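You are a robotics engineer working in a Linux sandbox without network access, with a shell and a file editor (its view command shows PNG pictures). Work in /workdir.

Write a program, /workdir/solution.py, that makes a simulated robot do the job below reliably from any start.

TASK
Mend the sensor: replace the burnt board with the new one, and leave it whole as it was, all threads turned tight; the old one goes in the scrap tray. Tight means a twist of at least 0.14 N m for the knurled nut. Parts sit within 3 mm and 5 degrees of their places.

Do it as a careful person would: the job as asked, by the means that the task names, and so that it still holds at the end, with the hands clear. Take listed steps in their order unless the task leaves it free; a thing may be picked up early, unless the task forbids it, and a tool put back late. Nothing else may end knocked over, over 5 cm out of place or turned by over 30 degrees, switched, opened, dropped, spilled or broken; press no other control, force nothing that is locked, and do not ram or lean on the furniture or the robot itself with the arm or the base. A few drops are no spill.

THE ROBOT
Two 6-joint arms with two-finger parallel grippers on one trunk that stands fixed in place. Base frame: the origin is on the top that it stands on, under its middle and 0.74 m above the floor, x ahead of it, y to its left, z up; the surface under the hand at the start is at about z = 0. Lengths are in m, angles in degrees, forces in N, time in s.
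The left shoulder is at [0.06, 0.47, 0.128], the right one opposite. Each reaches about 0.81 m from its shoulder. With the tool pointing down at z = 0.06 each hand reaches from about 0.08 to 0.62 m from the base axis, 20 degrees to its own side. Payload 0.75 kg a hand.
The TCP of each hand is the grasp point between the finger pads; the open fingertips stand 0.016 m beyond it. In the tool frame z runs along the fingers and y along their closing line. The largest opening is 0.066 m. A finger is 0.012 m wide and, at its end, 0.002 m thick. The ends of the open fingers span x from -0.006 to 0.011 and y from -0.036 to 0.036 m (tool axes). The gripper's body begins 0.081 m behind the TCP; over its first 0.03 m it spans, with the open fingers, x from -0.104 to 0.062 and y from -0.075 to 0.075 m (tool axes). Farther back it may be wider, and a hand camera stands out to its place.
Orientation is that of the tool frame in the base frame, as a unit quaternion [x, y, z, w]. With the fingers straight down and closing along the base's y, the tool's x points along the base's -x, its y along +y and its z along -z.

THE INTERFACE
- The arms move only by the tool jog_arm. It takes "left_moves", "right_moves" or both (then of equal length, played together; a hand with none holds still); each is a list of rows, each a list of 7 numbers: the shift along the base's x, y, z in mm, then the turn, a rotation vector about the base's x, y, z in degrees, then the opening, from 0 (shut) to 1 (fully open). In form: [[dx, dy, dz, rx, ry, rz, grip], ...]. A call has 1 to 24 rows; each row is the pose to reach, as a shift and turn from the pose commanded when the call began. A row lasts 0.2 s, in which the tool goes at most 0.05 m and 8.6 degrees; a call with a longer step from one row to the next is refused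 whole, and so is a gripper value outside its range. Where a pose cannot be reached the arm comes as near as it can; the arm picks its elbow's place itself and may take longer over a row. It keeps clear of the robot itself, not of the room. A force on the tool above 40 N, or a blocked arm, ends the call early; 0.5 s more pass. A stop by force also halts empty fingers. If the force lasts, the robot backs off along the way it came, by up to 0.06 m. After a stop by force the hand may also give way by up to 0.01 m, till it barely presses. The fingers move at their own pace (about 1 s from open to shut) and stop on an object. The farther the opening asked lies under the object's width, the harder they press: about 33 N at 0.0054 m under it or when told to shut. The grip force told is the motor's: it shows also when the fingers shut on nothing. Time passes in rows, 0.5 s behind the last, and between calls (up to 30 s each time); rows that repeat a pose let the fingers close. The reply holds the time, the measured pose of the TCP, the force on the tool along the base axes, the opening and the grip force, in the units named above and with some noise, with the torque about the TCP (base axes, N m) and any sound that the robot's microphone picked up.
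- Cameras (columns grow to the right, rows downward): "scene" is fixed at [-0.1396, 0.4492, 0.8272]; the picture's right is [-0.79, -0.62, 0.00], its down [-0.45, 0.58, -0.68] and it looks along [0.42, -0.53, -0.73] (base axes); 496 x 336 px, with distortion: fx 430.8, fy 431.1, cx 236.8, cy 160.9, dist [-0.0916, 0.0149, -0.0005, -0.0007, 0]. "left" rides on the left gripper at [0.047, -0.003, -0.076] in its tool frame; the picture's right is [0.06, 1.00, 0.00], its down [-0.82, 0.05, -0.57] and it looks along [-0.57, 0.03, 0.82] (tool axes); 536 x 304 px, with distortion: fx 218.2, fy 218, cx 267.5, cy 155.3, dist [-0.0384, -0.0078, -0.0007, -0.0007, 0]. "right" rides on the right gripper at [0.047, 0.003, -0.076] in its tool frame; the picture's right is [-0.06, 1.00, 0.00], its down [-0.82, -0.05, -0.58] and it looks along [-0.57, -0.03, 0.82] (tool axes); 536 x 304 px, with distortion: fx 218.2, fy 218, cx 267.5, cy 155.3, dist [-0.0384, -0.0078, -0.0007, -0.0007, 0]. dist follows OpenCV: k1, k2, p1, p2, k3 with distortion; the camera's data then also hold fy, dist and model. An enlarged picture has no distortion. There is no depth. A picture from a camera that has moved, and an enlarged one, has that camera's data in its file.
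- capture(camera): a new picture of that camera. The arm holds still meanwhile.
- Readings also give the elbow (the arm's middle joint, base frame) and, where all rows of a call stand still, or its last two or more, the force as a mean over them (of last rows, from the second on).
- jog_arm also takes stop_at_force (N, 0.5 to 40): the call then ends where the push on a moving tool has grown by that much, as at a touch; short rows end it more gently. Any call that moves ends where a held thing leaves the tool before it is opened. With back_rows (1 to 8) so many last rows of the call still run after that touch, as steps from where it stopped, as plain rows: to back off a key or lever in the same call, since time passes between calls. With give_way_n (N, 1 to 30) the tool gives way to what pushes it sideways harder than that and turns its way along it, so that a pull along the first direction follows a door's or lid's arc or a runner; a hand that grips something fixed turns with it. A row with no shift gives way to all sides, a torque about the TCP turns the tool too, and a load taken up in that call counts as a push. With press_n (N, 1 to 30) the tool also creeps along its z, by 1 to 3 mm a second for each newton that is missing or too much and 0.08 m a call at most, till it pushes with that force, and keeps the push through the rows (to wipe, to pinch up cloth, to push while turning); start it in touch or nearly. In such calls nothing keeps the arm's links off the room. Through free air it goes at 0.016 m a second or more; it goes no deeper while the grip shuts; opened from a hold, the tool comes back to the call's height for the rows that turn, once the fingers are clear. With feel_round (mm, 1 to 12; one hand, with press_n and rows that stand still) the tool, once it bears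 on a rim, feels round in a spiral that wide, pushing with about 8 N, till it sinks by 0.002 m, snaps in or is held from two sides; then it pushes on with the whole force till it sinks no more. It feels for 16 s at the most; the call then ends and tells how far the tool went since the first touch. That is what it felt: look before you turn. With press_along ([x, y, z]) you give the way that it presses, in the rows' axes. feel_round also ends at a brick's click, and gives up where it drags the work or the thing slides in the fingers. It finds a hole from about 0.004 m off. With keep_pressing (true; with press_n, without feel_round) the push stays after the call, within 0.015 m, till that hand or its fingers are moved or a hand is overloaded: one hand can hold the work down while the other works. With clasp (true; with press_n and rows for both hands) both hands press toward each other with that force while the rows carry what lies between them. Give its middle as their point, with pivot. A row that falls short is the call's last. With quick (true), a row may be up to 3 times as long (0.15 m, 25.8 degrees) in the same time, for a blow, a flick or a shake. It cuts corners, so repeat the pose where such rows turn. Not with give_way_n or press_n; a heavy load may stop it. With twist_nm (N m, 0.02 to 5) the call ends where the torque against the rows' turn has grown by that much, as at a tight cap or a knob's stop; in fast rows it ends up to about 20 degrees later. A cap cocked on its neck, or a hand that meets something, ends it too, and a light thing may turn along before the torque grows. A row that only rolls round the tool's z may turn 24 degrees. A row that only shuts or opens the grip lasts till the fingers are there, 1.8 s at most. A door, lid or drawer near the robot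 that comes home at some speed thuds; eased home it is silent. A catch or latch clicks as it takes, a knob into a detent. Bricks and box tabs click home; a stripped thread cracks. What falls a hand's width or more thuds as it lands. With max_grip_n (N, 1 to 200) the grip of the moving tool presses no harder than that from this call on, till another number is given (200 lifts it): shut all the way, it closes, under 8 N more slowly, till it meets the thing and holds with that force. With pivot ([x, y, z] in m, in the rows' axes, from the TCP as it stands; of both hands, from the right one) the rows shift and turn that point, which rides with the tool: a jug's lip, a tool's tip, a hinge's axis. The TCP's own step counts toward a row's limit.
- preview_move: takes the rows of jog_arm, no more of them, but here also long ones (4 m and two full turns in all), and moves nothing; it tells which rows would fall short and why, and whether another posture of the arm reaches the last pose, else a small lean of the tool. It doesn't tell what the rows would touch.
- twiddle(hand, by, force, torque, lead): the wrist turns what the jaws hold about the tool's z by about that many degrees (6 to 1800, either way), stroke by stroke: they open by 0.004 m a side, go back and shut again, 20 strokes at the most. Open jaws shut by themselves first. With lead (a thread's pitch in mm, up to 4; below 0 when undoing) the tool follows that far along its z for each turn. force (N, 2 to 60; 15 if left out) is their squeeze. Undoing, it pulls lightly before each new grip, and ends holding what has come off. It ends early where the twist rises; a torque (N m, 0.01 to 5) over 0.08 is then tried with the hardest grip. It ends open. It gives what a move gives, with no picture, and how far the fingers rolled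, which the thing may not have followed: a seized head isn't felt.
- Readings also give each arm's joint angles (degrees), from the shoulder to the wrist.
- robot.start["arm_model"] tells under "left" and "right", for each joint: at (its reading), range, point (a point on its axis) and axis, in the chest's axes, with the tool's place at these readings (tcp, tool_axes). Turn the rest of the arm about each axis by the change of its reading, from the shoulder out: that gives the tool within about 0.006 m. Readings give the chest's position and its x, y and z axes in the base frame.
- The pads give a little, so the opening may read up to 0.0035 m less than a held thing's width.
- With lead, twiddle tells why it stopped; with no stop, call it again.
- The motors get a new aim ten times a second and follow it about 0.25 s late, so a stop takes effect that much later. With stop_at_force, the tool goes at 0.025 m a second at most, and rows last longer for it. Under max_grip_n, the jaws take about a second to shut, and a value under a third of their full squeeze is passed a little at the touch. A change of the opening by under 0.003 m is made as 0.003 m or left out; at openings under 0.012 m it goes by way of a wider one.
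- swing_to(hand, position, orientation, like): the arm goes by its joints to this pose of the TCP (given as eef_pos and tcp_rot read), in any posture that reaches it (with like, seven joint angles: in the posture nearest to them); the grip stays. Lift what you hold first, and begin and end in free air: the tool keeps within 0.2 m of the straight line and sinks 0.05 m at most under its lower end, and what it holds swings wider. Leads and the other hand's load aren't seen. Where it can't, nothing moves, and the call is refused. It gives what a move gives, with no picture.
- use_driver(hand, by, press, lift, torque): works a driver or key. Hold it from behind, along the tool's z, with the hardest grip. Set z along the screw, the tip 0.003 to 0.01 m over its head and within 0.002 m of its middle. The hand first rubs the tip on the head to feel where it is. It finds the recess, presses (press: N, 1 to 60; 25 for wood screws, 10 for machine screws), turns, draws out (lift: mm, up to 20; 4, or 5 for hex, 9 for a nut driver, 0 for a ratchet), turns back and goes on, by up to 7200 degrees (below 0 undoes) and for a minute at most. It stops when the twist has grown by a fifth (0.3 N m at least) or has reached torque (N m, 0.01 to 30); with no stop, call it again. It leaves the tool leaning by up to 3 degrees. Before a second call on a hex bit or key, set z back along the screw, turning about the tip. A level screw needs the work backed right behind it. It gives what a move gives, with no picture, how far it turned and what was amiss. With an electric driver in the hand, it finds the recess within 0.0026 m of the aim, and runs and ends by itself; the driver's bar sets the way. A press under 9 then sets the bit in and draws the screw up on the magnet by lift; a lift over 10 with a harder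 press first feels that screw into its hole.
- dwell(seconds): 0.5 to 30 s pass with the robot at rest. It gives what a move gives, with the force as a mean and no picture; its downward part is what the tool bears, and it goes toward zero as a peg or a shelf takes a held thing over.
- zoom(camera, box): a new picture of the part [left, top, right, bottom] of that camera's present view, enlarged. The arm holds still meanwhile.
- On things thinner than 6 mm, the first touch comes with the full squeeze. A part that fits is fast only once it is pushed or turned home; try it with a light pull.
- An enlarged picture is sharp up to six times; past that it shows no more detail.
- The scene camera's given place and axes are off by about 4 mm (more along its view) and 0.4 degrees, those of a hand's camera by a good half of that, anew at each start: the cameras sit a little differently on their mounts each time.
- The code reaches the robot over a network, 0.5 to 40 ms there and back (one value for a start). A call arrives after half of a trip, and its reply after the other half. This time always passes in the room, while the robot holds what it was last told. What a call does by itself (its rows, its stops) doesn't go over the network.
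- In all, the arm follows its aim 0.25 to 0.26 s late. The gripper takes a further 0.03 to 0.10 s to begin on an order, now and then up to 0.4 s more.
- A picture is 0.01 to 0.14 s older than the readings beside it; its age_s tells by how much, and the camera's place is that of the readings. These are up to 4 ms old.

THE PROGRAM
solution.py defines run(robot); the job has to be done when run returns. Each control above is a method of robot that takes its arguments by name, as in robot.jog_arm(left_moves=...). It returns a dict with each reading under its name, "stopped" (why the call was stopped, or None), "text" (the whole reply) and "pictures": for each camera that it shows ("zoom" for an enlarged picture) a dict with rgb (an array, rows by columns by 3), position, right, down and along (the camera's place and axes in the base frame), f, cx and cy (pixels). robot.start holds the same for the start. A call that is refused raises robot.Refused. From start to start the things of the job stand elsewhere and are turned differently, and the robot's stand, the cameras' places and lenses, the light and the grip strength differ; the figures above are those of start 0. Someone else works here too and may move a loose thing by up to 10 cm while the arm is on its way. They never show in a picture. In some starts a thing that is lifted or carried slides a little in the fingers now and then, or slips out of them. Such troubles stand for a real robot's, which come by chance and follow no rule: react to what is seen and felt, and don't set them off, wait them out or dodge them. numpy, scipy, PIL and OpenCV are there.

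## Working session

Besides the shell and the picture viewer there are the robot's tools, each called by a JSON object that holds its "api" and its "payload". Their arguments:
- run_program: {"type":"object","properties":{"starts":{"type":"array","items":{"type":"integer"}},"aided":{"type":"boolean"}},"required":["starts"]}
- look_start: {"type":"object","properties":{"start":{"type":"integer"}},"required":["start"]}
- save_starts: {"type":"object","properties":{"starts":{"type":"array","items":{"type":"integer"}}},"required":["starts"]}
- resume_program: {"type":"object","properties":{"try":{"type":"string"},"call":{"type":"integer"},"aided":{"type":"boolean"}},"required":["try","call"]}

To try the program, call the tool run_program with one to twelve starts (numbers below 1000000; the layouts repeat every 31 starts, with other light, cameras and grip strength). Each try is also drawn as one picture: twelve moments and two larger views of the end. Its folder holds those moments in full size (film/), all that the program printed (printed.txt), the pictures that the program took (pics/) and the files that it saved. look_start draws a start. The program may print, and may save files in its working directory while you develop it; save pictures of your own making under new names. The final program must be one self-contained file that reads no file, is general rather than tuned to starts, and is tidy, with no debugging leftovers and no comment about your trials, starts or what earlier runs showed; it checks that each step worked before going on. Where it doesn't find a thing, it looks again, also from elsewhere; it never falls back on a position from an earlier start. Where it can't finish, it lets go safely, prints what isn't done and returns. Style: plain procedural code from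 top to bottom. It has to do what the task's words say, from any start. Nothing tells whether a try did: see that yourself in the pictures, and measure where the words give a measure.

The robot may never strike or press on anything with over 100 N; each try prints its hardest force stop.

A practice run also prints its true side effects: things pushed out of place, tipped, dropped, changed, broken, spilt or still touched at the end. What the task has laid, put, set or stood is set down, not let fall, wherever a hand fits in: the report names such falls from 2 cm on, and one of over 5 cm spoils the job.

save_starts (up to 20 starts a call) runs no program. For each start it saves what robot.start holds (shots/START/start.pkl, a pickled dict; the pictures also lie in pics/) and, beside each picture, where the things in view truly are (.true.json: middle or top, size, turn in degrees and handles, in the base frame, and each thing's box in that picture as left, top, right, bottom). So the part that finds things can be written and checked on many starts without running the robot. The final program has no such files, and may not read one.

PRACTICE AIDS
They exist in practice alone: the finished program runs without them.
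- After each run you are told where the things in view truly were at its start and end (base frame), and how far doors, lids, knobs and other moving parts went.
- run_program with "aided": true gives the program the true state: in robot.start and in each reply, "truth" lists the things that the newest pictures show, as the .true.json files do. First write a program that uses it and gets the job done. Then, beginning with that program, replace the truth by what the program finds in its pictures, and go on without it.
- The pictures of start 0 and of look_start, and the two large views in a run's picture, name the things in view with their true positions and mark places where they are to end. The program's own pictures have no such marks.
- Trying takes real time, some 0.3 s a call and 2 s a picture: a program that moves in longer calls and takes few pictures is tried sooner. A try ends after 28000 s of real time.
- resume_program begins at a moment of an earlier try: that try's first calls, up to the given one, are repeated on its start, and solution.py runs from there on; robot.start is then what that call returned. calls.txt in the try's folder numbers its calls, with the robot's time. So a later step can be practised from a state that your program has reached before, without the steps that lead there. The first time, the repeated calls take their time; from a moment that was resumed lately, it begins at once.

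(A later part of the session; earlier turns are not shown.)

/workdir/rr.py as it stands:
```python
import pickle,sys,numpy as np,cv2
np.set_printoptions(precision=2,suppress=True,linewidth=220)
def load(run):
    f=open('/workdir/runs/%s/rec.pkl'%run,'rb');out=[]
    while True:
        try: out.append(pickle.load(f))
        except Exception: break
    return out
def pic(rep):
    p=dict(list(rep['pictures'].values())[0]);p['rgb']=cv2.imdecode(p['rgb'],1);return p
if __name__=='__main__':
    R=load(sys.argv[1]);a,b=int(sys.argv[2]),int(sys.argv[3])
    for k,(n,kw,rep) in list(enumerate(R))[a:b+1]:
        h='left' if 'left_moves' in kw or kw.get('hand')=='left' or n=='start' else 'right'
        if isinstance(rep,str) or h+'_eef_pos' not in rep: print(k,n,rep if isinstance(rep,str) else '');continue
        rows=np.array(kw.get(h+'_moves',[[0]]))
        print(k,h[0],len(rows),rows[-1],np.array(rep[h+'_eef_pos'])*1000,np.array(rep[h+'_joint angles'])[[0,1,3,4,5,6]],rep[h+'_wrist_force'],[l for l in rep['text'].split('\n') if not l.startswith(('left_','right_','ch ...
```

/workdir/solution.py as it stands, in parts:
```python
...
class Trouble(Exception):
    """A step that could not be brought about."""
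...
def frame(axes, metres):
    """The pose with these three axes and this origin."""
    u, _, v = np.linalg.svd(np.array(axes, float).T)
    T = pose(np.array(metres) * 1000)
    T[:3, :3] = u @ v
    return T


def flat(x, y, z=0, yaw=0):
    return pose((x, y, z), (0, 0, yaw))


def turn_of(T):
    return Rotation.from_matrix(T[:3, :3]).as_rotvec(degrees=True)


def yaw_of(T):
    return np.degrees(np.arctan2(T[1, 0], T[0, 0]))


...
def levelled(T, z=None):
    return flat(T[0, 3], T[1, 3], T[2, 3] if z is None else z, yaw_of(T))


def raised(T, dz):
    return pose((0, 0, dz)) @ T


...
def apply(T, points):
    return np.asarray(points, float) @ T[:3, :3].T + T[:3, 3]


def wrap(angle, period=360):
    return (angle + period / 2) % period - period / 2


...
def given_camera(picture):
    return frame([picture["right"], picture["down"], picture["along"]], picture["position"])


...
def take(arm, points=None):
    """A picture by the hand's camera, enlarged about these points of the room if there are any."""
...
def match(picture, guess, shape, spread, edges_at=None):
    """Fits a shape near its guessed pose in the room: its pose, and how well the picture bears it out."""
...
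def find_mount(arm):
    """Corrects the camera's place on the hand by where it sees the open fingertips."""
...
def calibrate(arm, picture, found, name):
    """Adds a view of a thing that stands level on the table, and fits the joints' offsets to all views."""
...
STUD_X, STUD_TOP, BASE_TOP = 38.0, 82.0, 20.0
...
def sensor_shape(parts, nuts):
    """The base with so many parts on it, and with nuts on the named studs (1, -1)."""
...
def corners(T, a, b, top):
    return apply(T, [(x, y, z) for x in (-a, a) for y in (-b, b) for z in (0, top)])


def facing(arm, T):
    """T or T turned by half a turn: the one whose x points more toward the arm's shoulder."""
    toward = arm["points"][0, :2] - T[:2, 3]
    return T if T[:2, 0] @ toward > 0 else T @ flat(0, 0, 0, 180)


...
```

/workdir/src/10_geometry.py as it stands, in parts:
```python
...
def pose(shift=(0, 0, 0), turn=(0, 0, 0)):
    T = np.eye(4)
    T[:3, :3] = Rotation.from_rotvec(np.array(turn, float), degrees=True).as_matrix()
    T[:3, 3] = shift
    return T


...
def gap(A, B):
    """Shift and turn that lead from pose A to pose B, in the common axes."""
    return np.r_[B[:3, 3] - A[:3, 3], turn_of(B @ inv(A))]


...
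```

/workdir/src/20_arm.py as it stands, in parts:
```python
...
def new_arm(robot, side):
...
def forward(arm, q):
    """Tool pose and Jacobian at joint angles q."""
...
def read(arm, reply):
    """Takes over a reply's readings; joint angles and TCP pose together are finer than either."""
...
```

View /workdir/runs/010_start0/film.png

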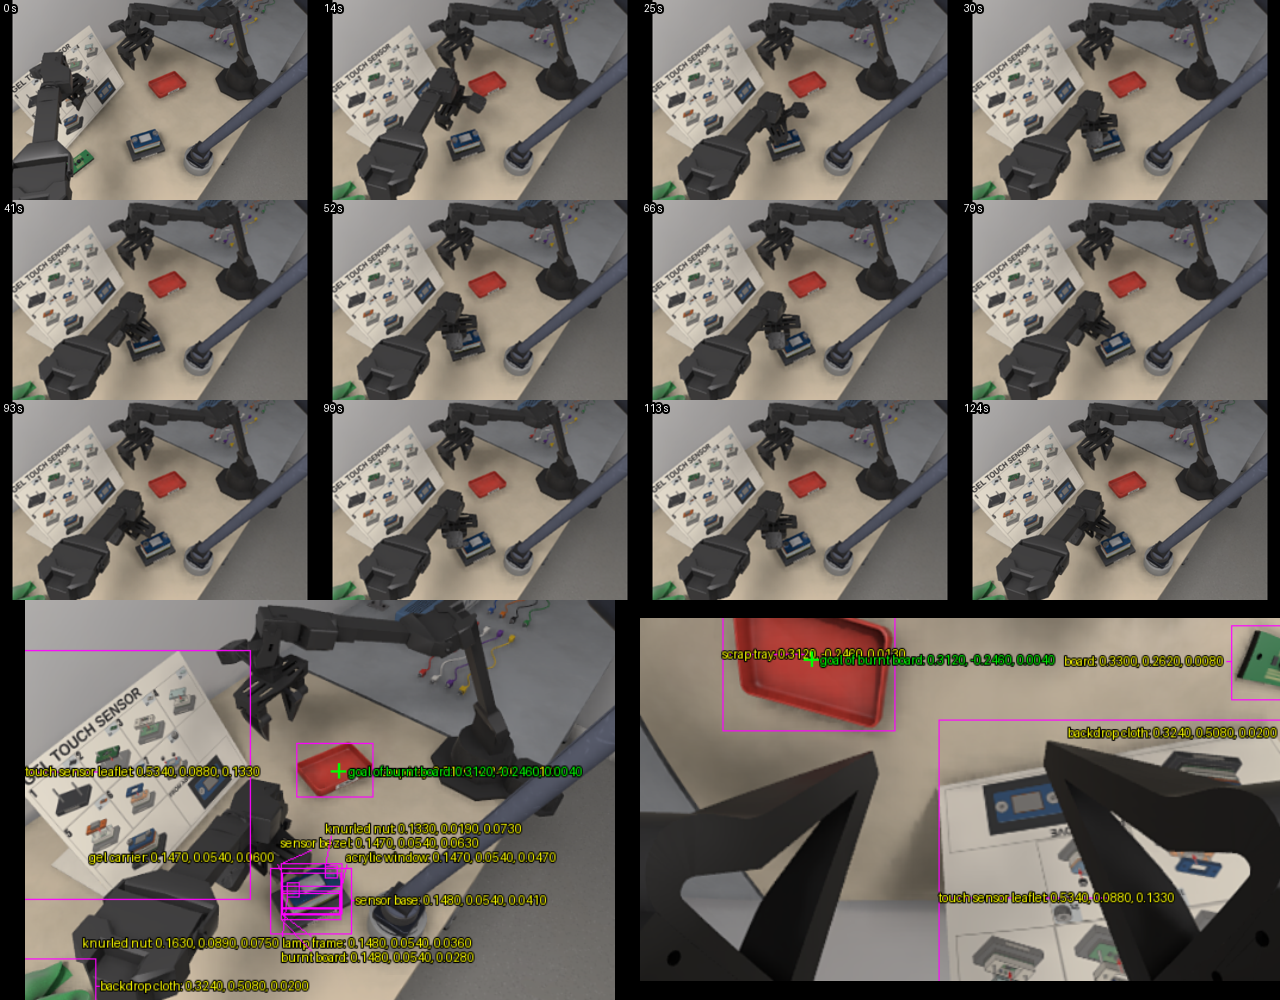

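```bash
cd /workdir && cat > lib.py <<'E'
import glob
exec(''.join(open(f).read() for f in sorted(glob.glob('/workdir/src/[1-8]*.py'))))
np.set_printoptions(precision=2,suppress=True,linewidth=220)
class Fake:
    def __init__(s,start): s.start=start
def ik(arm,C,q):
    q=q.copy()
    for _ in range(30):
        T,J=forward(arm,q);m=gap(T,C);st=np.linalg.solve(J.T@J+1e-4*np.eye(6),J.T@m);q+=st*min(1,15/abs(st).max())
    return q
E
cat > a12.py <<'E'
from lib import *
import rr,pickle
R=rr.load('009_start0')[:22]+rr.load('010_start0')[1:]
st=R[0][2];arm=new_arm(Fake(st),'left')
C=forward(arm,arm['q'])[0]
for k,(n,kw,rep) in enumerate(R):
    if n!='jog_arm': continue
    r=np.array(kw['left_moves'][-1]);p=C[:3,3]+r[:3];C=pose(turn=r[3:6])@C;C[:3,3]=p
    read(arm,rep);qc=ik(arm,C,arm['q'])
    print(k-21,len(kw['left_moves']),arm['q'].round(1),qc-arm['q'],arm['force'])
E
python3 a12.py
```

```text
-20 20 [ 66.9   8.1  86.6   0.8  87.4 -54. ] [ 1.03 -0.45  0.52 -1.1  -1.23  0.55] [-3.1  7.7 -2.8]
-18 2 [ 67.9   7.   86.6  -0.3  86.7 -53.5] [ 0.97 -1.76  0.55 -1.43 -1.47  1.26] [ 0.  -2.2 -2.9]
-16 4 [ 67.4   8.7  95.8   3.6  75.7 -54.1] [ 0.3   0.07  0.7  -0.66 -1.31  0.37] [ 0.  -1.3  3. ]
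-14 8 [ 70.2   5.2  99.2   3.3  76.9 -11.3] [ 0.48 -0.95  0.25 -0.78 -0.14  0.47] [ 4.  -8.7  0. ]
-12 15 [ 64.   14.1  87.    5.6  80.9 -98.5] [-0.01 -0.23  0.48 -0.73 -1.94  0.04] [-3.9  7.3 -2.4]
-10 9 [ 75.8  20.7  80.  -11.5  95.5 -45.8] [ 0.65  0.09  0.03 -1.18 -0.62  1.02] [-2.4  9.7 -2.2]
-8 5 [ 67.7  11.   96.3   3.5  74.  -53.4] [ 0.52 -1.44  1.23 -0.75 -1.64  0.48] [ 4.  -8.4 -0.2]
-6 1 [ 66.9  10.6  98.7   3.9  71.7 -55. ] [ 0.61 -1.31  1.08 -1.11 -1.48  0.7 ] [ 3.3 -8.6 -0.6]
-5 3 [ 66.9  10.5  98.8   3.9  71.8 -55.1] [ 0.61 -1.29  1.07 -1.12 -1.53  0.8 ] [ 2.9 -6.7 -1.8]
-4 3 [ 66.9  11.3  99.6   3.8  70.6 -55.2] [ 0.63  0.27  0.86 -1.24 -1.49  1.26] [-0.4 -2.   3.5]
-3 1 [ 66.8  11.5  99.8   3.8  70.1 -54.9] [ 0.65  0.3   0.83 -1.22 -1.53  1.11] [-0.3  0.5  2.8]
-2 3 [ 66.9  12.7 102.1   3.7  66.5 -54.8] [ 0.95  0.36  0.54 -1.44 -1.41  1.24] [0.9 0.8 5. ]
-1 2 [ 67.1  12.7 102.    3.3  66.  -54.9] [ 0.7  -0.9  -0.29 -1.09 -1.14  0.85] [ 1.4 -1.5 -3.3]
0 1 [ 67.2  12.7 101.9   3.2  66.5 -54.6] [ 0.59 -0.95 -0.19 -0.97 -0.75  1.11] [-0.1  0.7 -4.3]
1 5 [  66.7   12.7  100.3    4.6   68.8 -160.7] [-0.23 -0.6   0.93  0.34 -2.28 -0.5 ] [-2.5  6.4 -1. ]
2 3 [  66.6   13.4  100.5    4.2   68.2 -160.7] [-0.12  0.54  1.74 -0.16 -2.81  0.09] [-0.9  0.4 16.9]
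3 1 [  66.9   13.3  100.7    3.8   68.  -160.5] [-0.09  0.65  1.8   0.17 -2.59  0.05] [-3.2  4.6 17.7]
4 1 [  66.9   13.3  100.7    3.7   68.  -160.5] [-0.12  0.65  2.    0.24 -2.58  0.25] [-2.2  4.3 17.6]
5 1 [  66.9   13.3  100.7    3.7   67.9 -160.5] [-0.12  0.68  2.17  0.23 -2.52  0.5 ] [ 0.  -0.5 20.4]
6 1 [  66.9   13.3  100.7    3.7   67.9 -160.4] [-0.12  0.68  2.38  0.22 -2.52  0.65] [ 0.9 -1.7 20.9]
7 1 [  66.9   13.3  100.7    3.7   67.9 -160.2] [-0.12  0.68  2.59  0.22 -2.52  0.62] [ 0.7 -0.7 22.8]
8 1 [  66.9   13.3  100.8    3.8   67.8 -160.1] [-0.08  0.74  2.72  0.15 -2.42  0.54] [ 0.9 -1.1 20.9]
9 1 [  66.9   13.2  100.9    3.8   67.7 -159.8] [-0.08  0.86  2.79  0.61 -2.3  -0.24] [ 3.7 -5.9 22. ]
10 1 [  66.8   13.1  101.     3.8   67.6 -159.8] [ 0.14  0.98  2.85  0.09 -2.19 -0.49] [ 2.7 -6.2 23.9]
11 1 [  66.8   13.1  101.1    3.8   67.5 -159.8] [ 0.22  1.1   2.91 -0.   -2.09 -0.78] [ 3.5 -7.8 25.9]
12 1 [  66.9   13.   101.2    3.7   67.3 -159.8] [ 0.27  1.25  2.91 -0.04 -1.9  -1.04] [ 3.4 -5.7 25.1]
13 1 [  66.9   13.   101.2    3.7   67.3 -159.9] [ 0.35  1.32  3.04 -0.13 -1.89 -1.2 ] [ 3.1 -6.1 26.6]
14 3 [  67.1   13.   101.4    3.    67.1 -161.1] [ 0.07  1.33  2.82  0.61 -1.71 -0.  ] [ 3.4 -7.  23.3]
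15 14 [ 67.7  12.8 101.9   1.8  66.5 159.7] [-0.28  1.71  2.    1.28 -0.69 -0.33] [ 2.5 -3.1 17.6]
16 3 [ 67.1  12.9 101.9   1.9  66.5 161. ] [ 0.33  1.62  2.02  1.19 -0.67 -1.62] [ 3.4 -3.2 18.5]
18 14 [  66.6   12.4  102.6    3.1   66.4 -160.2] [ 0.63  1.47  2.25  0.45 -1.92 -1.82] [ 1.3  1.9 22.2]
19 3 [  66.6   12.5  102.5    3.7   66.1 -161.8] [ 1.13 -0.29  1.25  1.01 -2.78 -0.27] [1.2 2.9 2.8]
20 1 [  66.8   12.7  102.2    4.    66.3 -160.9] [ 1.05 -0.68  1.36  1.21 -3.14  0.09] [-0.9 12.8  1.7]
21 1 [  66.8   12.7  102.2    4.    66.3 -160.6] [ 1.04 -0.9   1.23  1.18 -3.16  0.14] [1.6 5.4 5.4]
22 1 [  66.8   12.7  102.2    4.    66.3 -160.5] [ 1.03 -1.12  1.09  0.6  -3.15  0.21] [2.4 3.4 2.5]
23 1 [  66.8   12.7  102.2    4.    66.3 -160.5] [ 1.03 -1.34  0.96  0.55 -3.14  0.28] [3.1 3.3 3. ]
24 1 [  66.8   12.6  102.2    4.    66.2 -160.4] [ 1.02 -1.51  0.79  0.51 -3.06  0.24] [ 1.8  7.2 -2.9]
25 1 [  66.8   12.6  102.2    4.    66.2 -160.3] [ 1.   -1.68  0.64  0.48 -2.44  0.15] [ 2.9  3.2 -2.2]
26 1 [  66.8   12.6  102.1    4.    66.3 -160. ] [ 1.   -1.85  0.55  0.41 -2.53 -0.12] [ 1.2  3.7 -7.3]
27 1 [  67.1   12.6  102.1    3.4   66.4 -159.7] [ 0.8  -1.96  0.45  0.81 -2.57 -0.68] [ 1.4  1.4 -6.5]
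28 1 [  67.1   12.5  101.8    3.2   66.5 -159.7] [ 0.85 -1.99  0.62  0.87 -2.66 -0.76] [ 2.4  3.  -5. ]
29 1 [  67.6   12.5  101.6    3.6   66.5 -159.8] [ 0.29 -1.92  0.79  1.01 -2.4  -0.82] [ 2.6  0.4 -4.7]
30 3 [  67.5   12.5  101.8    3.7   66.6 -160. ] [-0.14 -0.39  1.49  0.09 -2.22  0.08] [-0.1 -1.9  4.3]
31 3 [  67.1   12.5  101.9    3.5   66.7 -159.7] [ 0.29 -0.37  1.41  0.28 -2.38 -0.21] [0.7 3.4 5.7]
32 14 [ 66.6  13.  101.1   4.3  67.8 159.2] [-0.01 -0.38  1.54  1.13 -2.38 -0.5 ] [ 2.2 -1.8 11.6]
33 3 [ 66.6  13.  101.5   4.5  67.4 159.3] [-0.05 -0.35  1.18  0.93 -2.03 -0.6 ] [ 1.2 -1.3  2.8]
35 14 [  63.9   13.8  101.     1.    67.4 -157.1] [ 3.54 -1.32  1.75  2.59 -2.24 -1.89] [15.1 -3.6  3.5]
36 5 [  67.7   12.9  101.2    6.5   68.1 -161.7] [ 2.33 -1.96  0.82  1.78 -2.27 -0.76] [ 6.7 -0.6 -6. ]
37 2 [  68.9   12.8  100.9    5.    67.7 -160.8] [ 0.   -1.94  1.18  0.17 -2.82 -0.18] [ 1.  -2.1 -3.9]
38 3 [  67.8   12.6  101.5    2.3   67.9 -159.3] [-0.42 -0.61  1.56  0.11 -2.31 -0.14] [-0.1 -0.4  0.7]
39 1 [  67.7   12.7  101.5    2.2   67.2 -158.5] [-0.59 -0.57  1.53  0.71 -2.71 -0.7 ] [-0.2 -2.8  1.4]
40 1 [  67.4   12.6  101.5    2.5   67.2 -159. ] [-0.45 -0.55  1.54  0.58 -2.83 -0.98] [-1.2  3.8  0. ]
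41 1 [  67.3   12.7  101.5    2.6   66.8 -159.7] [-0.41 -0.59  1.57  0.63 -2.5  -0.49] [-0.1 -2.1  2.7]
42 1 [  67.1   12.7  101.7    3.2   67.3 -159.5] [-0.33 -0.61  1.39  0.35 -2.14 -0.13] [-1.2  0.1  0.5]
43 2 [  67.    12.4  101.7    3.2   66.7 -159.7] [-0.22 -1.65  0.58  0.49 -2.4  -0.53] [ 0.7 -2.3 -3.9]
44 2 [  66.9   12.4  102.     3.6   66.9 -160.3] [-0.14 -0.72  1.2   0.31 -1.98 -0.09] [ 1.  -3.4  0.4]
45 1 [  66.9   12.3  101.9    3.6   66.9 -160.2] [-0.13 -0.66  0.75  0.27 -2.74  0.37] [-2.8  5.2 -1.2]
46 1 [  66.9   12.4  101.8    3.6   66.6 -159.9] [-0.12 -0.67  0.82  0.28 -2.79  0.16] [-2.3  4.8 -1.1]
47 3 [  66.9   12.4  101.8    3.6   66.4 -159.8] [-0.1  -0.66  0.87  0.28 -2.58  0.06] [-1.   2.5  0. ]
48 14 [ 66.2  13.7 101.    5.   66.5 159.1] [-0.22 -1.52  1.13  0.75 -1.79 -0.44] [ 3.3 -7.7 -1.4]
49 3 [ 66.3  13.6 101.    4.7  66.7 159.4] [-0.31 -1.48  1.09  1.03 -1.98 -0.74] [ 2.8 -3.2 -3.3]
51 14 [  67.    14.1  100.3    3.2   67.4 -158.6] [-0.14 -1.8   1.56  0.57 -2.43 -0.48] [ 3.2 -8.6 -0.8]
52 2 [  67.    12.1  100.3    3.4   69.2 -159.5] [-0.05 -1.72  1.43  0.43 -2.06 -0.53] [ 2.8 -6.4 -2.2]
53 3 [  67.1   12.9  101.3    3.4   68.2 -159.9] [-0.1  -0.45  1.59  0.44 -2.48 -0.49] [1.2 0.3 3. ]
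54 2 [  67.2   12.8  101.2    3.5   67.7 -159.9] [-0.23 -1.71  0.7   0.35 -2.6  -0.49] [-0.4 -2.  -4.3]
55 1 [  67.    12.8  101.     3.4   67.7 -159.8] [-0.22 -1.79  0.92 -0.   -2.7  -0.21] [-0.1 -0.3 -4.1]
56 1 [  67.    12.8  101.     3.4   68.  -159.8] [-0.26 -1.79  1.56  0.59 -2.28 -0.68] [ 2.7 -5.9 -2. ]
57 3 [  67.    12.8  101.2    3.4   67.9 -159.8] [-0.25 -1.74  1.38  0.58 -2.24 -0.67] [ 2.9 -7.7 -1.3]
58 14 [ 66.5  13.  100.7   4.6  68.6 159.1] [-0.46 -1.58  1.32  0.96 -1.99 -0.88] [ 3.2 -7.4 -1.9]
59 3 [ 66.5  13.  100.7   4.6  68.6 159.2] [-0.46 -1.56  1.32  0.97 -2.01 -1.  ] [ 2.5 -5.4 -1.2]
61 14 [  66.8   13.2  100.2    3.5   69.2 -158.7] [-0.07 -1.72  1.67  0.46 -2.44 -0.98] [ 3.5 -9.  -0.9]
62 1 [  67.1   13.1  100.5    3.    68.8 -160. ] [-0.08 -1.6   1.51  0.42 -2.5  -0.7 ] [ 4.5 -9.1 -1.1]
63 1 [  67.1   13.   100.6    3.5   68.8 -159.8] [-0.09 -1.63  1.47  0.6  -2.73 -0.35] [ 2.2 -5.7 -1.9]
64 1 [  67.2   13.   100.6    3.5   68.4 -159.8] [-0.24 -1.65  1.45 -0.03 -2.63 -0.35] [ 2.6 -5.8 -0.5]
65 1 [  67.2   13.   100.9    3.1   68.3 -159.8] [-0.31 -1.7   1.54  0.18 -2.54 -0.35] [ 3.7 -8.3  0.1]
66 1 [  67.1   12.9  100.9    3.3   68.  -159.8] [-0.27 -1.78  0.93  0.48 -2.46 -0.36] [ 1.6 -4.4 -1.7]
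67 1 [  67.2   12.8  100.9    3.3   68.  -159.7] [-0.31 -1.82  0.96  0.49 -2.45 -0.45] [ 1.7 -2.  -3.7]
68 3 [  67.1   12.6  100.9    3.2   67.8 -159.7] [-0.3  -1.61  0.94  0.59 -2.27 -0.45] [ 2.3 -6.4 -2. ]
69 14 [ 66.7  12.7 100.1   4.2  68.3 159.4] [-0.46 -1.28  1.14  0.93 -1.86 -0.67] [ 3.3 -6.4 -0.3]
70 3 [ 66.7  12.7 100.2   4.2  68.2 159.4] [-0.46 -1.24  1.08  0.91 -1.75 -0.67] [ 2.2 -6.3  0.4]
72 14 [  66.9   12.7  100.     3.8   68.7 -158.9] [-0.17 -1.37  1.4   0.33 -2.45 -0.96] [ 0.4 -1.3 -1.6]
73 2 [  67.    12.9  101.2    3.3   68.7 -160.7] [ 0.1  -0.23  1.41  0.25 -2.24 -0.07] [ 0.6 -1.   2.4]
74 3 [  67.3   12.9  100.8    3.6   67.6 -159.2] [-0.24 -1.65  0.75  0.62 -2.54 -0.66] [ 0.2 -0.8 -3.1]
75 2 [  67.1   12.7  100.9    3.3   68.3 -160.3] [-0.2  -1.69  1.54  0.11 -2.15 -0.29] [ 3.  -7.4 -1.7]
76 1 [  67.1   12.7  100.9    3.6   68.1 -159.8] [-0.27 -1.72  1.54  0.43 -2.73 -0.08] [ 2.3 -6.1 -0.7]
77 1 [  66.9   12.5  101.     3.6   68.  -160. ] [-0.12 -1.58  1.45  0.08 -2.7  -0.33] [ 2.7 -9.5 -0.1]
78 1 [  66.8   12.5  101.     3.6   68.  -160.1] [-0.03 -1.57  1.44  0.06 -2.79 -0.45] [ 2.9 -7.4 -0.5]
79 1 [  66.8   12.3  101.3    3.9   67.6 -160.1] [ 0.06 -1.42  1.2   0.44 -2.44 -0.53] [ 4.  -8.4 -0.6]
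80 3 [  66.8   12.3  101.3    3.9   67.5 -160.4] [ 0.05 -1.36  1.15  0.43 -2.4  -0.22] [ 2.  -5.4 -2.2]
81 14 [ 66.7  12.3 100.7   4.6  68.  158.9] [-0.33 -1.01  1.21  0.91 -2.05 -0.51] [ 3.7 -5.  -0.4]
82 3 [ 66.7  12.3 101.1   4.6  67.7 159. ] [-0.33 -0.99  0.87  0.92 -1.72 -0.59] [ 2.3 -5.1  0.5]
```

```bash
cd /workdir && python3 - <<'E'
import pickle,numpy as np
from scipy.spatial.transform import Rotation as R
np.set_printoptions(precision=2,suppress=True,linewidth=220)
for k in range(16):
    s=pickle.load(open('shots/%d/start.pkl'%k,'rb'))
    print(k,*[(np.array(s[h+'_eef_pos'])*1000,(R.from_quat(s[h+'_tcp_rot'])*R.from_quat([0,1,0,0]).inv()).as_rotvec(degrees=True)) for h in('left','right')])
print(s.keys());print(s['text'][-1500:])
E
sed -i "s/^C=forward(arm,arm\['q'\])\[0\]/C=forward(arm,arm['q'])[0];C[:3,:3]=np.diag([-1,1,-1.])/" a12.py; python3 a12.py | awk 'NR<17 || NR>50'
```

```text
0 (array([350.1, 227.3, 232.1]), array([ 0.57,  0.57, -0.11])) (array([342.1, -88.4, 231.1]), array([-0.8 ,  0.57,  0.34]))
1 (array([357.1, 216.4, 232. ]), array([ 0.57,  0.69, -0.23])) (array([345.2, -75.3, 231. ]), array([-0.69,  0.46,  0.23]))
2 (array([396.7, 469.4, 262.1]), array([0.11, 0.57, 0.  ])) (array([ 281.9, -419. ,  267.1]), array([0.  , 0.57, 0.  ]))
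3 (array([276.5,  81.4, 279.1]), array([ 0.8 ,  0.46, -0.34])) (array([ 324.4, -139.6,  231.6]), array([-0.69,  0.46,  0.23]))
4 (array([343.3,  81.6, 230.9]), array([ 0.8 ,  0.57, -0.34])) (array([ 305.5, -175.7,  264.8]), array([-0.46,  0.46,  0.23]))
5 (array([287.9,  10.2, 230.2]), array([ 1.03,  0.46, -0.23])) (array([ 405.7, -340.5,  232.4]), array([-0.34,  0.57,  0.11]))
6 (array([350.8,  37.3, 230.7]), array([ 0.8 ,  0.46, -0.23])) (array([ 305.3, -285.4,  291.8]), array([-0.46,  0.69,  0.23]))
7 (array([331.9, 120.3, 258.1]), array([ 0.69,  0.57, -0.23])) (array([ 267.2, -108.8,  288. ]), array([-0.8 ,  0.46,  0.23]))
8 (array([338.2,  98.9, 231.5]), array([ 0.69,  0.46, -0.23])) (array([ 315.8, -156.5,  231.8]), array([-0.69,  0.57,  0.34]))
9 (array([295.3, 378.2, 278.7]), array([0.34, 0.69, 0.  ])) (array([ 395.1, -470.6,  202.9]), array([-0.11,  0.92,  0.11]))
10 (array([349.2,  47.5, 230.4]), array([ 0.92,  0.46, -0.34])) (array([ 375.9, -311.2,  232.5]), array([-0.34,  0.8 ,  0.11]))
11 (array([350.7,  36.8, 230.6]), array([ 0.8 ,  0.46, -0.46])) (array([ 287.3, -205.6,  305.5]), array([-0.57,  0.46,  0.23]))
12 (array([375.4, 300.6, 232.6]), array([ 0.46,  0.69, -0.11])) (array([343.6, -77.8, 230.4]), array([-0.8 ,  0.57,  0.34]))
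13 (array([287.5,  15.5, 230.1]), array([ 0.92,  0.34, -0.34])) (array([ 318.4, -359.8,  340.7]), array([-0.34,  0.57,  0.  ]))
14 (array([288.6,   6.3, 230. ]), array([ 1.03,  0.46, -0.23])) (array([ 402.6, -374.4,  275.1]), array([-0.34,  0.69,  0.11]))
15 (array([324.1, 138.6, 231.5]), array([ 0.69,  0.57, -0.23])) (array([274.6, -90.2, 278.6]), array([-0.8 ,  0.34,  0.23]))
dict_keys(['stopped', 'text', 'time_s', 'left_eef_pos', 'left_tcp_rot', 'left_wrist_force', 'left_torque', 'left_grip_width', 'left_gripper_force', 'left_joint angles', 'left_elbow', 'right_eef_pos', 'right_tcp_rot', 'right_wrist_force', 'right_torque', 'right_grip_width', 'right_gripper_force', 'right_joint angles', 'right_elbow', 'chest position', 'chest axes', 'pictures', 'arm_model'])
time_s: 0.0
left_eef_pos: [0.3241, 0.1386, 0.2315]
left_tcp_rot: [0.002, 1.0, 0.006, -0.005]
left_wrist_force: [-0.6, -0.3, 0.2]
left_torque: [-0.05, -0.03, 0.0]
left_grip_width: 0.0661
left_gripper_force: 0.1
left_joint angles: [51.4, 13.6, 0.0, 71.5, 0.1, 95.9, 51.1]
left_elbow: [0.14, 0.3699, 0.406]
right_eef_pos: [0.2746, -0.0902, 0.2786]
right_tcp_rot: [-0.002, 1.0, -0.007, -0.003]
right_wrist_force: [-0.3, 0.2, 0.1]
right_torque: [0.02, -0.05, 0.0]
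right_grip_width: 0.0661
right_gripper_force: 0.0
right_joint angles: [60.5, 18.5, 0.0, 55.1, 0.0, 107.4, 60.3]
right_elbow: [0.1351, -0.3378, 0.3939]
chest position: [-0.0, -0.0001, 0.1278]
chest axes: [[1.0, 0.0004, 0.0], [-0.0004, 1.0, 0.0], [0.0, 0.0, 1.0]]
-20 20 [ 66.9   8.1  86.6   0.8  87.4 -54. ] [ 0.62 -0.4   0.46 -0.28 -1.15  0.16] [-3.1  7.7 -2.8]
-18 2 [ 67.9   7.   86.6  -0.3  86.7 -53.5] [ 0.54 -1.72  0.49 -0.58 -1.4   0.84] [ 0.  -2.2 -2.9]
-16 4 [ 67.4   8.7  95.8   3.6  75.7 -54.1] [-0.12  0.12  0.67  0.2  -1.22 -0.2 ] [ 0.  -1.3  3. ]
-14 8 [ 70.2   5.2  99.2   3.3  76.9 -11.3] [ 0.13 -1.28  0.68 -0.1  -0.74  0.04] [ 4.  -8.7  0. ]
-12 15 [ 64.   14.1  87.    5.6  80.9 -98.5] [-0.26  0.19 -0.09 -0.19 -1.13 -0.22] [-3.9  7.3 -2.4]
-10 9 [ 75.8  20.7  80.  -11.5  95.5 -45.8] [ 0.29  0.05 -0.03 -0.44 -0.65  0.81] [-2.4  9.7 -2.2]
-8 5 [ 67.7  11.   96.3   3.5  74.  -53.4] [ 0.1  -1.4   1.2   0.12 -1.56 -0.12] [ 4.  -8.4 -0.2]
-6 1 [ 66.9  10.6  98.7   3.9  71.7 -55. ] [ 0.19 -1.26  1.04 -0.23 -1.38  0.06] [ 3.3 -8.6 -0.6]
-5 3 [ 66.9  10.5  98.8   3.9  71.8 -55.1] [ 0.19 -1.23  1.02 -0.23 -1.43  0.16] [ 2.9 -6.7 -1.8]
-4 3 [ 66.9  11.3  99.6   3.8  70.6 -55.2] [ 0.22  0.32  0.82 -0.36 -1.4   0.61] [-0.4 -2.   3.5]
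-3 1 [ 66.8  11.5  99.8   3.8  70.1 -54.9] [ 0.24  0.35  0.79 -0.34 -1.44  0.46] [-0.3  0.5  2.8]
-2 3 [ 66.9  12.7 102.1   3.7  66.5 -54.8] [ 0.53  0.4   0.5  -0.53 -1.32  0.53] [0.9 0.8 5. ]
-1 2 [ 67.1  12.7 102.    3.3  66.  -54.9] [ 0.28 -0.86 -0.34 -0.16 -1.04  0.12] [ 1.4 -1.5 -3.3]
0 1 [ 67.2  12.7 101.9   3.2  66.5 -54.6] [ 0.17 -0.91 -0.22 -0.05 -0.67  0.39] [-0.1  0.7 -4.3]
1 5 [  66.7   12.7  100.3    4.6   68.8 -160.7] [-0.09 -0.14  0.24 -0.01 -1.31 -0.12] [-2.5  6.4 -1. ]
2 3 [  66.6   13.4  100.5    4.2   68.2 -160.7] [ 0.02  1.    1.06 -0.5  -1.83  0.47] [-0.9  0.4 16.9]
39 1 [  67.7   12.7  101.5    2.2   67.2 -158.5] [-0.46 -0.11  0.85  0.39 -1.72 -0.34] [-0.2 -2.8  1.4]
40 1 [  67.4   12.6  101.5    2.5   67.2 -159. ] [-0.31 -0.09  0.86  0.25 -1.84 -0.6 ] [-1.2  3.8  0. ]
41 1 [  67.3   12.7  101.5    2.6   66.8 -159.7] [-0.27 -0.13  0.9   0.29 -1.51 -0.11] [-0.1 -2.1  2.7]
42 1 [  67.1   12.7  101.7    3.2   67.3 -159.5] [-0.19 -0.14  0.71  0.03 -1.15  0.24] [-1.2  0.1  0.5]
43 2 [  67.    12.4  101.7    3.2   66.7 -159.7] [-0.08 -1.19 -0.11  0.14 -1.41 -0.14] [ 0.7 -2.3 -3.9]
44 2 [  66.9   12.4  102.     3.6   66.9 -160.3] [ 0.01 -0.26  0.52 -0.03 -1.    0.29] [ 1.  -3.4  0.4]
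45 1 [  66.9   12.3  101.9    3.6   66.9 -160.2] [ 0.01 -0.2   0.06 -0.06 -1.74  0.75] [-2.8  5.2 -1.2]
46 1 [  66.9   12.4  101.8    3.6   66.6 -159.9] [ 0.02 -0.21  0.14 -0.06 -1.79  0.54] [-2.3  4.8 -1.1]
47 3 [  66.9   12.4  101.8    3.6   66.4 -159.8] [ 0.03 -0.2   0.18 -0.06 -1.58  0.44] [-1.   2.5  0. ]
48 14 [ 66.2  13.7 101.    5.   66.5 159.1] [ 0.14 -1.29  0.75 -0.08 -1.28  0.36] [ 3.3 -7.7 -1.4]
49 3 [ 66.3  13.6 101.    4.7  66.7 159.4] [ 0.05 -1.26  0.7   0.21 -1.47  0.06] [ 2.8 -3.2 -3.3]
51 14 [  67.    14.1  100.3    3.2   67.4 -158.6] [-0.   -1.34  0.87  0.25 -1.43 -0.11] [ 3.2 -8.6 -0.8]
52 2 [  67.    12.1  100.3    3.4   69.2 -159.5] [ 0.09 -1.25  0.76  0.1  -1.08 -0.17] [ 2.8 -6.4 -2.2]
53 3 [  67.1   12.9  101.3    3.4   68.2 -159.9] [ 0.05  0.01  0.91  0.11 -1.51 -0.11] [1.2 0.3 3. ]
54 2 [  67.2   12.8  101.2    3.5   67.7 -159.9] [-0.09 -1.25  0.02  0.   -1.62 -0.1 ] [-0.4 -2.  -4.3]
55 1 [  67.    12.8  101.     3.4   67.7 -159.8] [-0.08 -1.33  0.24 -0.34 -1.71  0.16] [-0.1 -0.3 -4.1]
56 1 [  67.    12.8  101.     3.4   68.  -159.8] [-0.12 -1.33  0.88  0.25 -1.3  -0.3 ] [ 2.7 -5.9 -2. ]
57 3 [  67.    12.8  101.2    3.4   67.9 -159.8] [-0.1  -1.27  0.7   0.24 -1.27 -0.3 ] [ 2.9 -7.7 -1.3]
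58 14 [ 66.5  13.  100.7   4.6  68.6 159.1] [-0.1  -1.35  0.95  0.15 -1.5  -0.11] [ 3.2 -7.4 -1.9]
59 3 [ 66.5  13.  100.7   4.6  68.6 159.2] [-0.09 -1.33  0.95  0.16 -1.52 -0.22] [ 2.5 -5.4 -1.2]
61 14 [  66.8   13.2  100.2    3.5   69.2 -158.7] [ 0.07 -1.25  0.99  0.14 -1.46 -0.62] [ 3.5 -9.  -0.9]
62 1 [  67.1   13.1  100.5    3.    68.8 -160. ] [ 0.07 -1.13  0.84  0.08 -1.53 -0.33] [ 4.5 -9.1 -1.1]
63 1 [  67.1   13.   100.6    3.5   68.8 -159.8] [ 0.05 -1.16  0.79  0.27 -1.75  0.02] [ 2.2 -5.7 -1.9]
64 1 [  67.2   13.   100.6    3.5   68.4 -159.8] [-0.1  -1.18  0.77 -0.36 -1.65  0.02] [ 2.6 -5.8 -0.5]
65 1 [  67.2   13.   100.9    3.1   68.3 -159.8] [-0.17 -1.23  0.87 -0.15 -1.56  0.02] [ 3.7 -8.3  0.1]
66 1 [  67.1   12.9  100.9    3.3   68.  -159.8] [-0.13 -1.31  0.25  0.14 -1.47  0.02] [ 1.6 -4.4 -1.7]
67 1 [  67.2   12.8  100.9    3.3   68.  -159.7] [-0.16 -1.36  0.27  0.15 -1.47 -0.07] [ 1.7 -2.  -3.7]
68 3 [  67.1   12.6  100.9    3.2   67.8 -159.7] [-0.16 -1.14  0.26  0.25 -1.28 -0.08] [ 2.3 -6.4 -2. ]
69 14 [ 66.7  12.7 100.1   4.2  68.3 159.4] [-0.1  -1.05  0.76  0.12 -1.36  0.1 ] [ 3.3 -6.4 -0.3]
70 3 [ 66.7  12.7 100.2   4.2  68.2 159.4] [-0.1  -1.01  0.71  0.1  -1.25  0.1 ] [ 2.2 -6.3  0.4]
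72 14 [  66.9   12.7  100.     3.8   68.7 -158.9] [-0.04 -0.9   0.71 -0.   -1.47 -0.59] [ 0.4 -1.3 -1.6]
73 2 [  67.    12.9  101.2    3.3   68.7 -160.7] [ 0.25  0.24  0.74 -0.09 -1.27  0.3 ] [ 0.6 -1.   2.4]
74 3 [  67.3   12.9  100.8    3.6   67.6 -159.2] [-0.1  -1.19  0.06  0.28 -1.54 -0.29] [ 0.2 -0.8 -3.1]
75 2 [  67.1   12.7  100.9    3.3   68.3 -160.3] [-0.06 -1.23  0.87 -0.23 -1.18  0.08] [ 3.  -7.4 -1.7]
76 1 [  67.1   12.7  100.9    3.6   68.1 -159.8] [-0.13 -1.26  0.86  0.09 -1.74  0.3 ] [ 2.3 -6.1 -0.7]
77 1 [  66.9   12.5  101.     3.6   68.  -160. ] [ 0.02 -1.12  0.78 -0.26 -1.72  0.05] [ 2.7 -9.5 -0.1]
78 1 [  66.8   12.5  101.     3.6   68.  -160.1] [ 0.12 -1.11  0.77 -0.28 -1.8  -0.07] [ 2.9 -7.4 -0.5]
79 1 [  66.8   12.3  101.3    3.9   67.6 -160.1] [ 0.2  -0.96  0.52  0.09 -1.45 -0.14] [ 4.  -8.4 -0.6]
80 3 [  66.8   12.3  101.3    3.9   67.5 -160.4] [ 0.2  -0.9   0.47  0.08 -1.42  0.17] [ 2.  -5.4 -2.2]
81 14 [ 66.7  12.3 100.7   4.6  68.  158.9] [ 0.03 -0.78  0.84  0.09 -1.55  0.27] [ 3.7 -5.  -0.4]
82 3 [ 66.7  12.3 101.1   4.6  67.7 159. ] [ 0.03 -0.76  0.5   0.11 -1.23  0.2 ] [ 2.3 -5.1  0.5]
```

```bash
cd /workdir && cp src/20_arm.py tmp/20_arm_old.py && cat > src/20_arm.py <<'E'
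# ---------------------------------------------------------------- the arms

JOINTS = [0, 1, 3, 4, 5, 6]
FRICTION = np.array([0.12, 0.67, 0.49, 0.24, 0.28, 0.2])  # how far a moving joint trails its order
OPENING = 66.0
TIP = 16.0  # from the TCP to the fingertips
DOWN = pose(turn=(180, 0, 0))


def new_arm(robot, side):
    start = robot.start
    model = start["arm_model"][side]
    chest = frame(start["chest axes"], start["chest position"])
    axes = np.array(model["axis"])[JOINTS] @ chest[:3, :3].T
    arm = dict(robot=robot, side=side, at=np.array(model["at"])[JOINTS],
               limits=np.array(model["range"])[JOINTS], axes=axes / norm(axes, axis=1)[:, None],
               points=apply(chest, np.array(model["point"])[JOINTS] * 1000),
               home=chest @ frame(model["tool_axes"], model["tcp"]), lens=start["pictures"][side],
               offset=np.zeros(6), opening=OPENING, views=[], held=None)
    read(arm, start)
    T = forward(arm, arm["q"])[0]
    arm["mount"] = inv(T) @ given_camera(arm["lens"])
    arm["order"] = solve(arm, flat(*T[:3, 3], 90 * round(yaw_of(T) / 90)) @ DOWN, arm["q"])
    arm["sag"] = arm["order"] - arm["q"]
    return arm


def forward(arm, q):
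    """Tool pose and Jacobian at joint angles q."""
    T, points, axes = np.eye(4), [], []
    for point, axis, angle in zip(arm["points"], arm["axes"], np.radians(q - arm["at"])):
        points.append(T[:3, :3] @ point + T[:3, 3])
        axes.append(T[:3, :3] @ axis)
        step = np.eye(4)
        step[:3, :3] = cv2.Rodrigues(axis * angle)[0]
        step[:3, 3] = point - step[:3, :3] @ point
        T = T @ step
    T = T @ arm["home"]
    return T, np.vstack([np.radians(np.cross(axes, T[:3, 3] - np.array(points))).T, np.array(axes).T])


def solve(arm, goal, q):
    for _ in range(25):
        T, J = forward(arm, q)
        miss = gap(T, goal)
        if norm(miss) < 0.005:
            return q
        step = np.linalg.solve(J.T @ J + 1e-4 * np.eye(6), J.T @ miss)
        q = q + step * min(1, 15 / abs(step).max())
    return None


def joints_for(arm, goal):
    """The joint readings at which the tool truly has this pose; None if it is out of reach."""
    q = arm["at"].copy()
    out = goal[:2, 3] - arm["points"][0, :2]
    was = arm["home"][:2, 3] - arm["points"][0, :2]
    swing = wrap(np.degrees(np.arctan2(out[1], out[0]) - np.arctan2(was[1], was[0])))
    q[0] += swing * np.sign(arm["axes"][0, 2])
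    q[5] += wrap(yaw_of(goal) - yaw_of(arm["home"]) - swing) * np.sign(arm["axes"][5, 2])
    q = solve(arm, goal, q)
    if q is None:
        return None
    q = q - arm["offset"]
    q[5] = wrap(q[5])
    return q if np.all((q > arm["limits"][:, 0] + 3) & (q < arm["limits"][:, 1] - 3)) else None


def read(arm, reply):
    """Takes over a reply's readings; joint angles and TCP pose together are finer than either."""
    side = arm["side"]
    q = np.array(reply[side + "_joint angles"])[JOINTS]
    T, J = forward(arm, q)
    told = frame(Rotation.from_quat(reply[side + "_tcp_rot"]).as_matrix().T, reply[side + "_eef_pos"])
    arm["q"] = q + np.linalg.solve(J.T @ J + 4 * np.eye(6), J.T @ gap(T, told))
    arm["width"] = reply[side + "_grip_width"] * 1000
    arm["force"] = np.array(reply[side + "_wrist_force"])
    arm["reply"] = reply


def tool(arm):
    return forward(arm, arm["q"] + arm["offset"])[0]


def camera(arm):
    return tool(arm) @ arm["mount"]


def slack(arm):
    """How far the order to each joint leads it; within FRICTION, the joint stays where it is."""
    return arm["order"] - arm["sag"] - arm["q"]


def play(arm, path, **options):
    """Sends a list of (pose, opening) as rows. Returns why it was stopped, if so."""
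    begin = forward(arm, arm["order"])[0]
    for first in range(0, len(path), 24):
        rows = [[*gap(begin, T).tolist(), opening / OPENING] for T, opening in path[first:first + 24]]
        read(arm, arm["robot"].jog_arm(**{arm["side"] + "_moves": rows}, **options))
        begin = path[first + len(rows) - 1][0]
        if arm["reply"]["stopped"]:
            break
    return arm["reply"]["stopped"]


def jog(arm, change, step=30.0, rest=0, free=True, **options):
    """Changes the order to the joints; the tool goes straight. Free moves show how far the joints sag."""
    order, before = arm["order"], arm["q"]
    begin, end = forward(arm, order)[0], forward(arm, order + change)[0]
    way = end[:3, 3] - begin[:3, 3]
    swing = max(norm(turn_of(end @ inv(begin))), abs(change[5]) - abs(change[0]))
    count = int(max(norm(way) / step, swing / min(7.0, step / 3)) * 1.15) + 1
    shares = np.arange(1, count + 1) / count
    shares = shares - 0.15 * np.sin(2 * np.pi * shares) / (2 * np.pi)
    path = [forward(arm, order + share * change)[0] for share in shares]
    for T, share in zip(path, shares):
        T[:3, 3] = begin[:3, 3] + share * way
    stopped = play(arm, [(T, arm["opening"]) for T in path + path[-1:] * rest], **options)
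    arm["order"] = arm["q"] + arm["sag"] if stopped else order + change
    if free and not stopped:
        moved = arm["q"] - before
        lead = np.where(abs(moved) > 0.4, np.sign(moved) * FRICTION, np.clip(slack(arm), -1.5 * FRICTION, 1.5 * FRICTION))
        arm["sag"] = arm["order"] - arm["q"] - lead
    return stopped


def order_for(arm, move, share=1.0):
    """The change of order that makes the joints go by this much in spite of their friction."""
    way = np.where(abs(move) > 0.03, np.sign(move), 0)
    return move + way * np.maximum(share * FRICTION - way * slack(arm), 0)


def go(arm, goal, step=30.0, **options):
    q = joints_for(arm, goal)
    if q is None:
        raise Trouble("a place is out of the %s arm's reach" % arm["side"])
    return jog(arm, order_for(arm, q - arm["q"]), step, **options)


def settle(arm, goal, within=0.5, height=1.0, tries=12):
    """Creeps to the goal, leaving the finest part to the wrist. Tells whether it got there."""
    scale = np.array([within, within, height, 2 * within, 2 * within, within])
    for _ in range(tries):
        T, J = forward(arm, arm["q"] + arm["offset"])
        miss = gap(T, goal) / scale
        if max(norm(miss[:2]), abs(miss[2]), norm(miss[3:5]), abs(miss[5])) < 1:
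            return True
        J = J / scale[:, None]
        used = np.ones(6, bool)
        for _ in range(2):
            move = np.linalg.solve((J * used).T @ (J * used) + np.diag([8, 8, 8, 1, 1, 1]), (J * used).T @ miss)
            used = abs(move) > 0.05
        jog(arm, order_for(arm, move, 0.8), 10.0)
    return False


def set_fingers(arm, opening, **options):
    """Moves the fingers, and takes the strain off the joints meanwhile."""
    arm["opening"] = float(np.clip(opening, 0, OPENING))
    jog(arm, np.zeros(6), rest=1, free=False, **options)


def relax(arm):
    """Takes the strain off the joints, so that they don't creep."""
    jog(arm, -slack(arm), free=False)


def roll(arm, angle, opening, step=23.0, **options):
    """Sets the fingers, then rolls the wrist alone; above zero is anticlockwise seen from above."""
    count = int(abs(angle) / step) + 1
    arm["opening"], change = opening, np.array([0, 0, 0, 0, 0, angle])
    path = [(forward(arm, arm["order"] + change * k / count)[0], opening) for k in range(count + 1)]
    stopped = play(arm, path, **options)
    arm["order"] = arm["order"] + change
    if stopped:
        arm["order"][5] = arm["q"][5] + arm["sag"][5]
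    return stopped
E
cat > dev.py <<'E'


import pickle,time
np.set_printoptions(precision=2,suppress=True,linewidth=220)
class Rec:
    def __init__(s,r):
        s.r=r;s.start=r.start;s.Refused=r.Refused;s.n=0;s.f=open('rec.pkl','wb');s.truth=r.start.get('truth');s.dump('start',{},r.start)
    def dump(s,name,kw,rep):
        if isinstance(rep,dict):
            rep=dict(rep);rep['pictures']={k:dict(v,rgb=cv2.imencode('.png',v['rgb'])[1]) for k,v in rep.get('pictures',{}).items()}
        pickle.dump((name,kw,rep),s.f);s.f.flush()
    def __getattr__(s,name):
        def call(**kw):
            s.n+=1
            try: rep=getattr(s.r,name)(**kw)
            except s.Refused as e:
                s.dump(name,kw,str(e));raise
            s.dump(name,kw,rep)
            if rep.get('truth'): s.truth=rep['truth']
            return rep
        return call
def show(arm,tag='',goal=None):
    T=tool(arm);r=arm['reply'];h=arm['side']
    print('[%d]'%arm['robot'].n,tag,'t%.0f'%r['time_s'],T[:3,3].round(1) if goal is None else gap(goal,T).round(1),'sl',slack(arm).round(1),'F',arm['force'].round(),'Tz',r[h+'_torque'][2],'w%.1f'%arm['width'],r[h+'_gripper_force'],r['stopped'] or '')
def extra(arm):
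    print('   ',[l for l in arm['reply']['text'].split('\n') if not l.startswith(('left','right','chest','time_s'))])
def truth(robot,*names):
    print('    true',*[(t['name'].split()[-1],[round(1000*c) for c in t['centre']],t['yaw'],t['tilt']) for t in robot.truth if t['name'] in names])
def keep(name,*things):
    pickle.dump([{k:v for k,v in t.items() if k!='robot'} if isinstance(t,dict) else t for t in things],open(name+'.pkl','wb'))
def restore(robot,path):
    things=pickle.load(open('/workdir/runs/'+path+'.pkl','rb'))
    for t in things:
        if isinstance(t,dict) and 'side' in t: t['robot']=robot
    return things
E
cat > e5.py <<'E'
def run(robot):
    robot=Rec(robot)
    T={t['name']:t for t in robot.start['truth']}
    c=T['sensor base']['centre']
    arm=new_arm(robot,'left' if c[1]>0 else 'right')
    S=facing(arm,flat(c[0]*1000,c[1]*1000,0,T['sensor base']['yaw']));S0=S
    go(arm,S@flat(45,0,200)@DOWN);m0=arm['mount']
    print(find_mount(arm),gap(m0,arm['mount']))
    spread=(7,7,7,3,3,3)
    for V in (flat(45,0,200),flat(35,0,140),flat(0,0,0,40)@flat(45,0,150),flat(0,0,0,-40)@flat(45,0,150),flat(20,0,150)@pose(turn=(0,-20,0)),flat(30,0,125)):
        go(arm,S@V@DOWN,rest=1)
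        pic=take(arm,corners(S,70,50,82))
        f=match(pic,S,sensor_shape(5,(1,-1)),spread);spread=(3,3,3,1.5,1.5,1.5)
        P=calibrate(arm,pic,f,'sensor');S=levelled(P,0)
    print(gap(S0,P),arm['offset'])
    G=S@flat(STUD_X,0,74+TIP)@DOWN
    def at(G,q6): 
        q=joints_for(arm,G);return G@flat(0,0,0,-(q6-q[5]))
    H=at(G,-165)
    arm['opening']=32
    go(arm,raised(H,20));settle(arm,raised(H,12),1.5,2);go(arm,H,10)
    n=robot.n;print(settle(arm,H),robot.n-n);relax(arm);show(arm,'at',H)
    keep('state0',arm,S,G)
    for k in range(5):
        roll(arm,330,0,max_grip_n=30);show(arm,'rolled',at(G,165))
        roll(arm,-330,32);show(arm,'back',H)
        take(arm,corners(S@flat(STUD_X,0,60),18,18,25));truth(robot,'knurled nut','sensor base')
    keep('state',arm,S,G)
E
cat src/[1-4]*.py dev.py e5.py > solution.py
```

```text
(no output)
```

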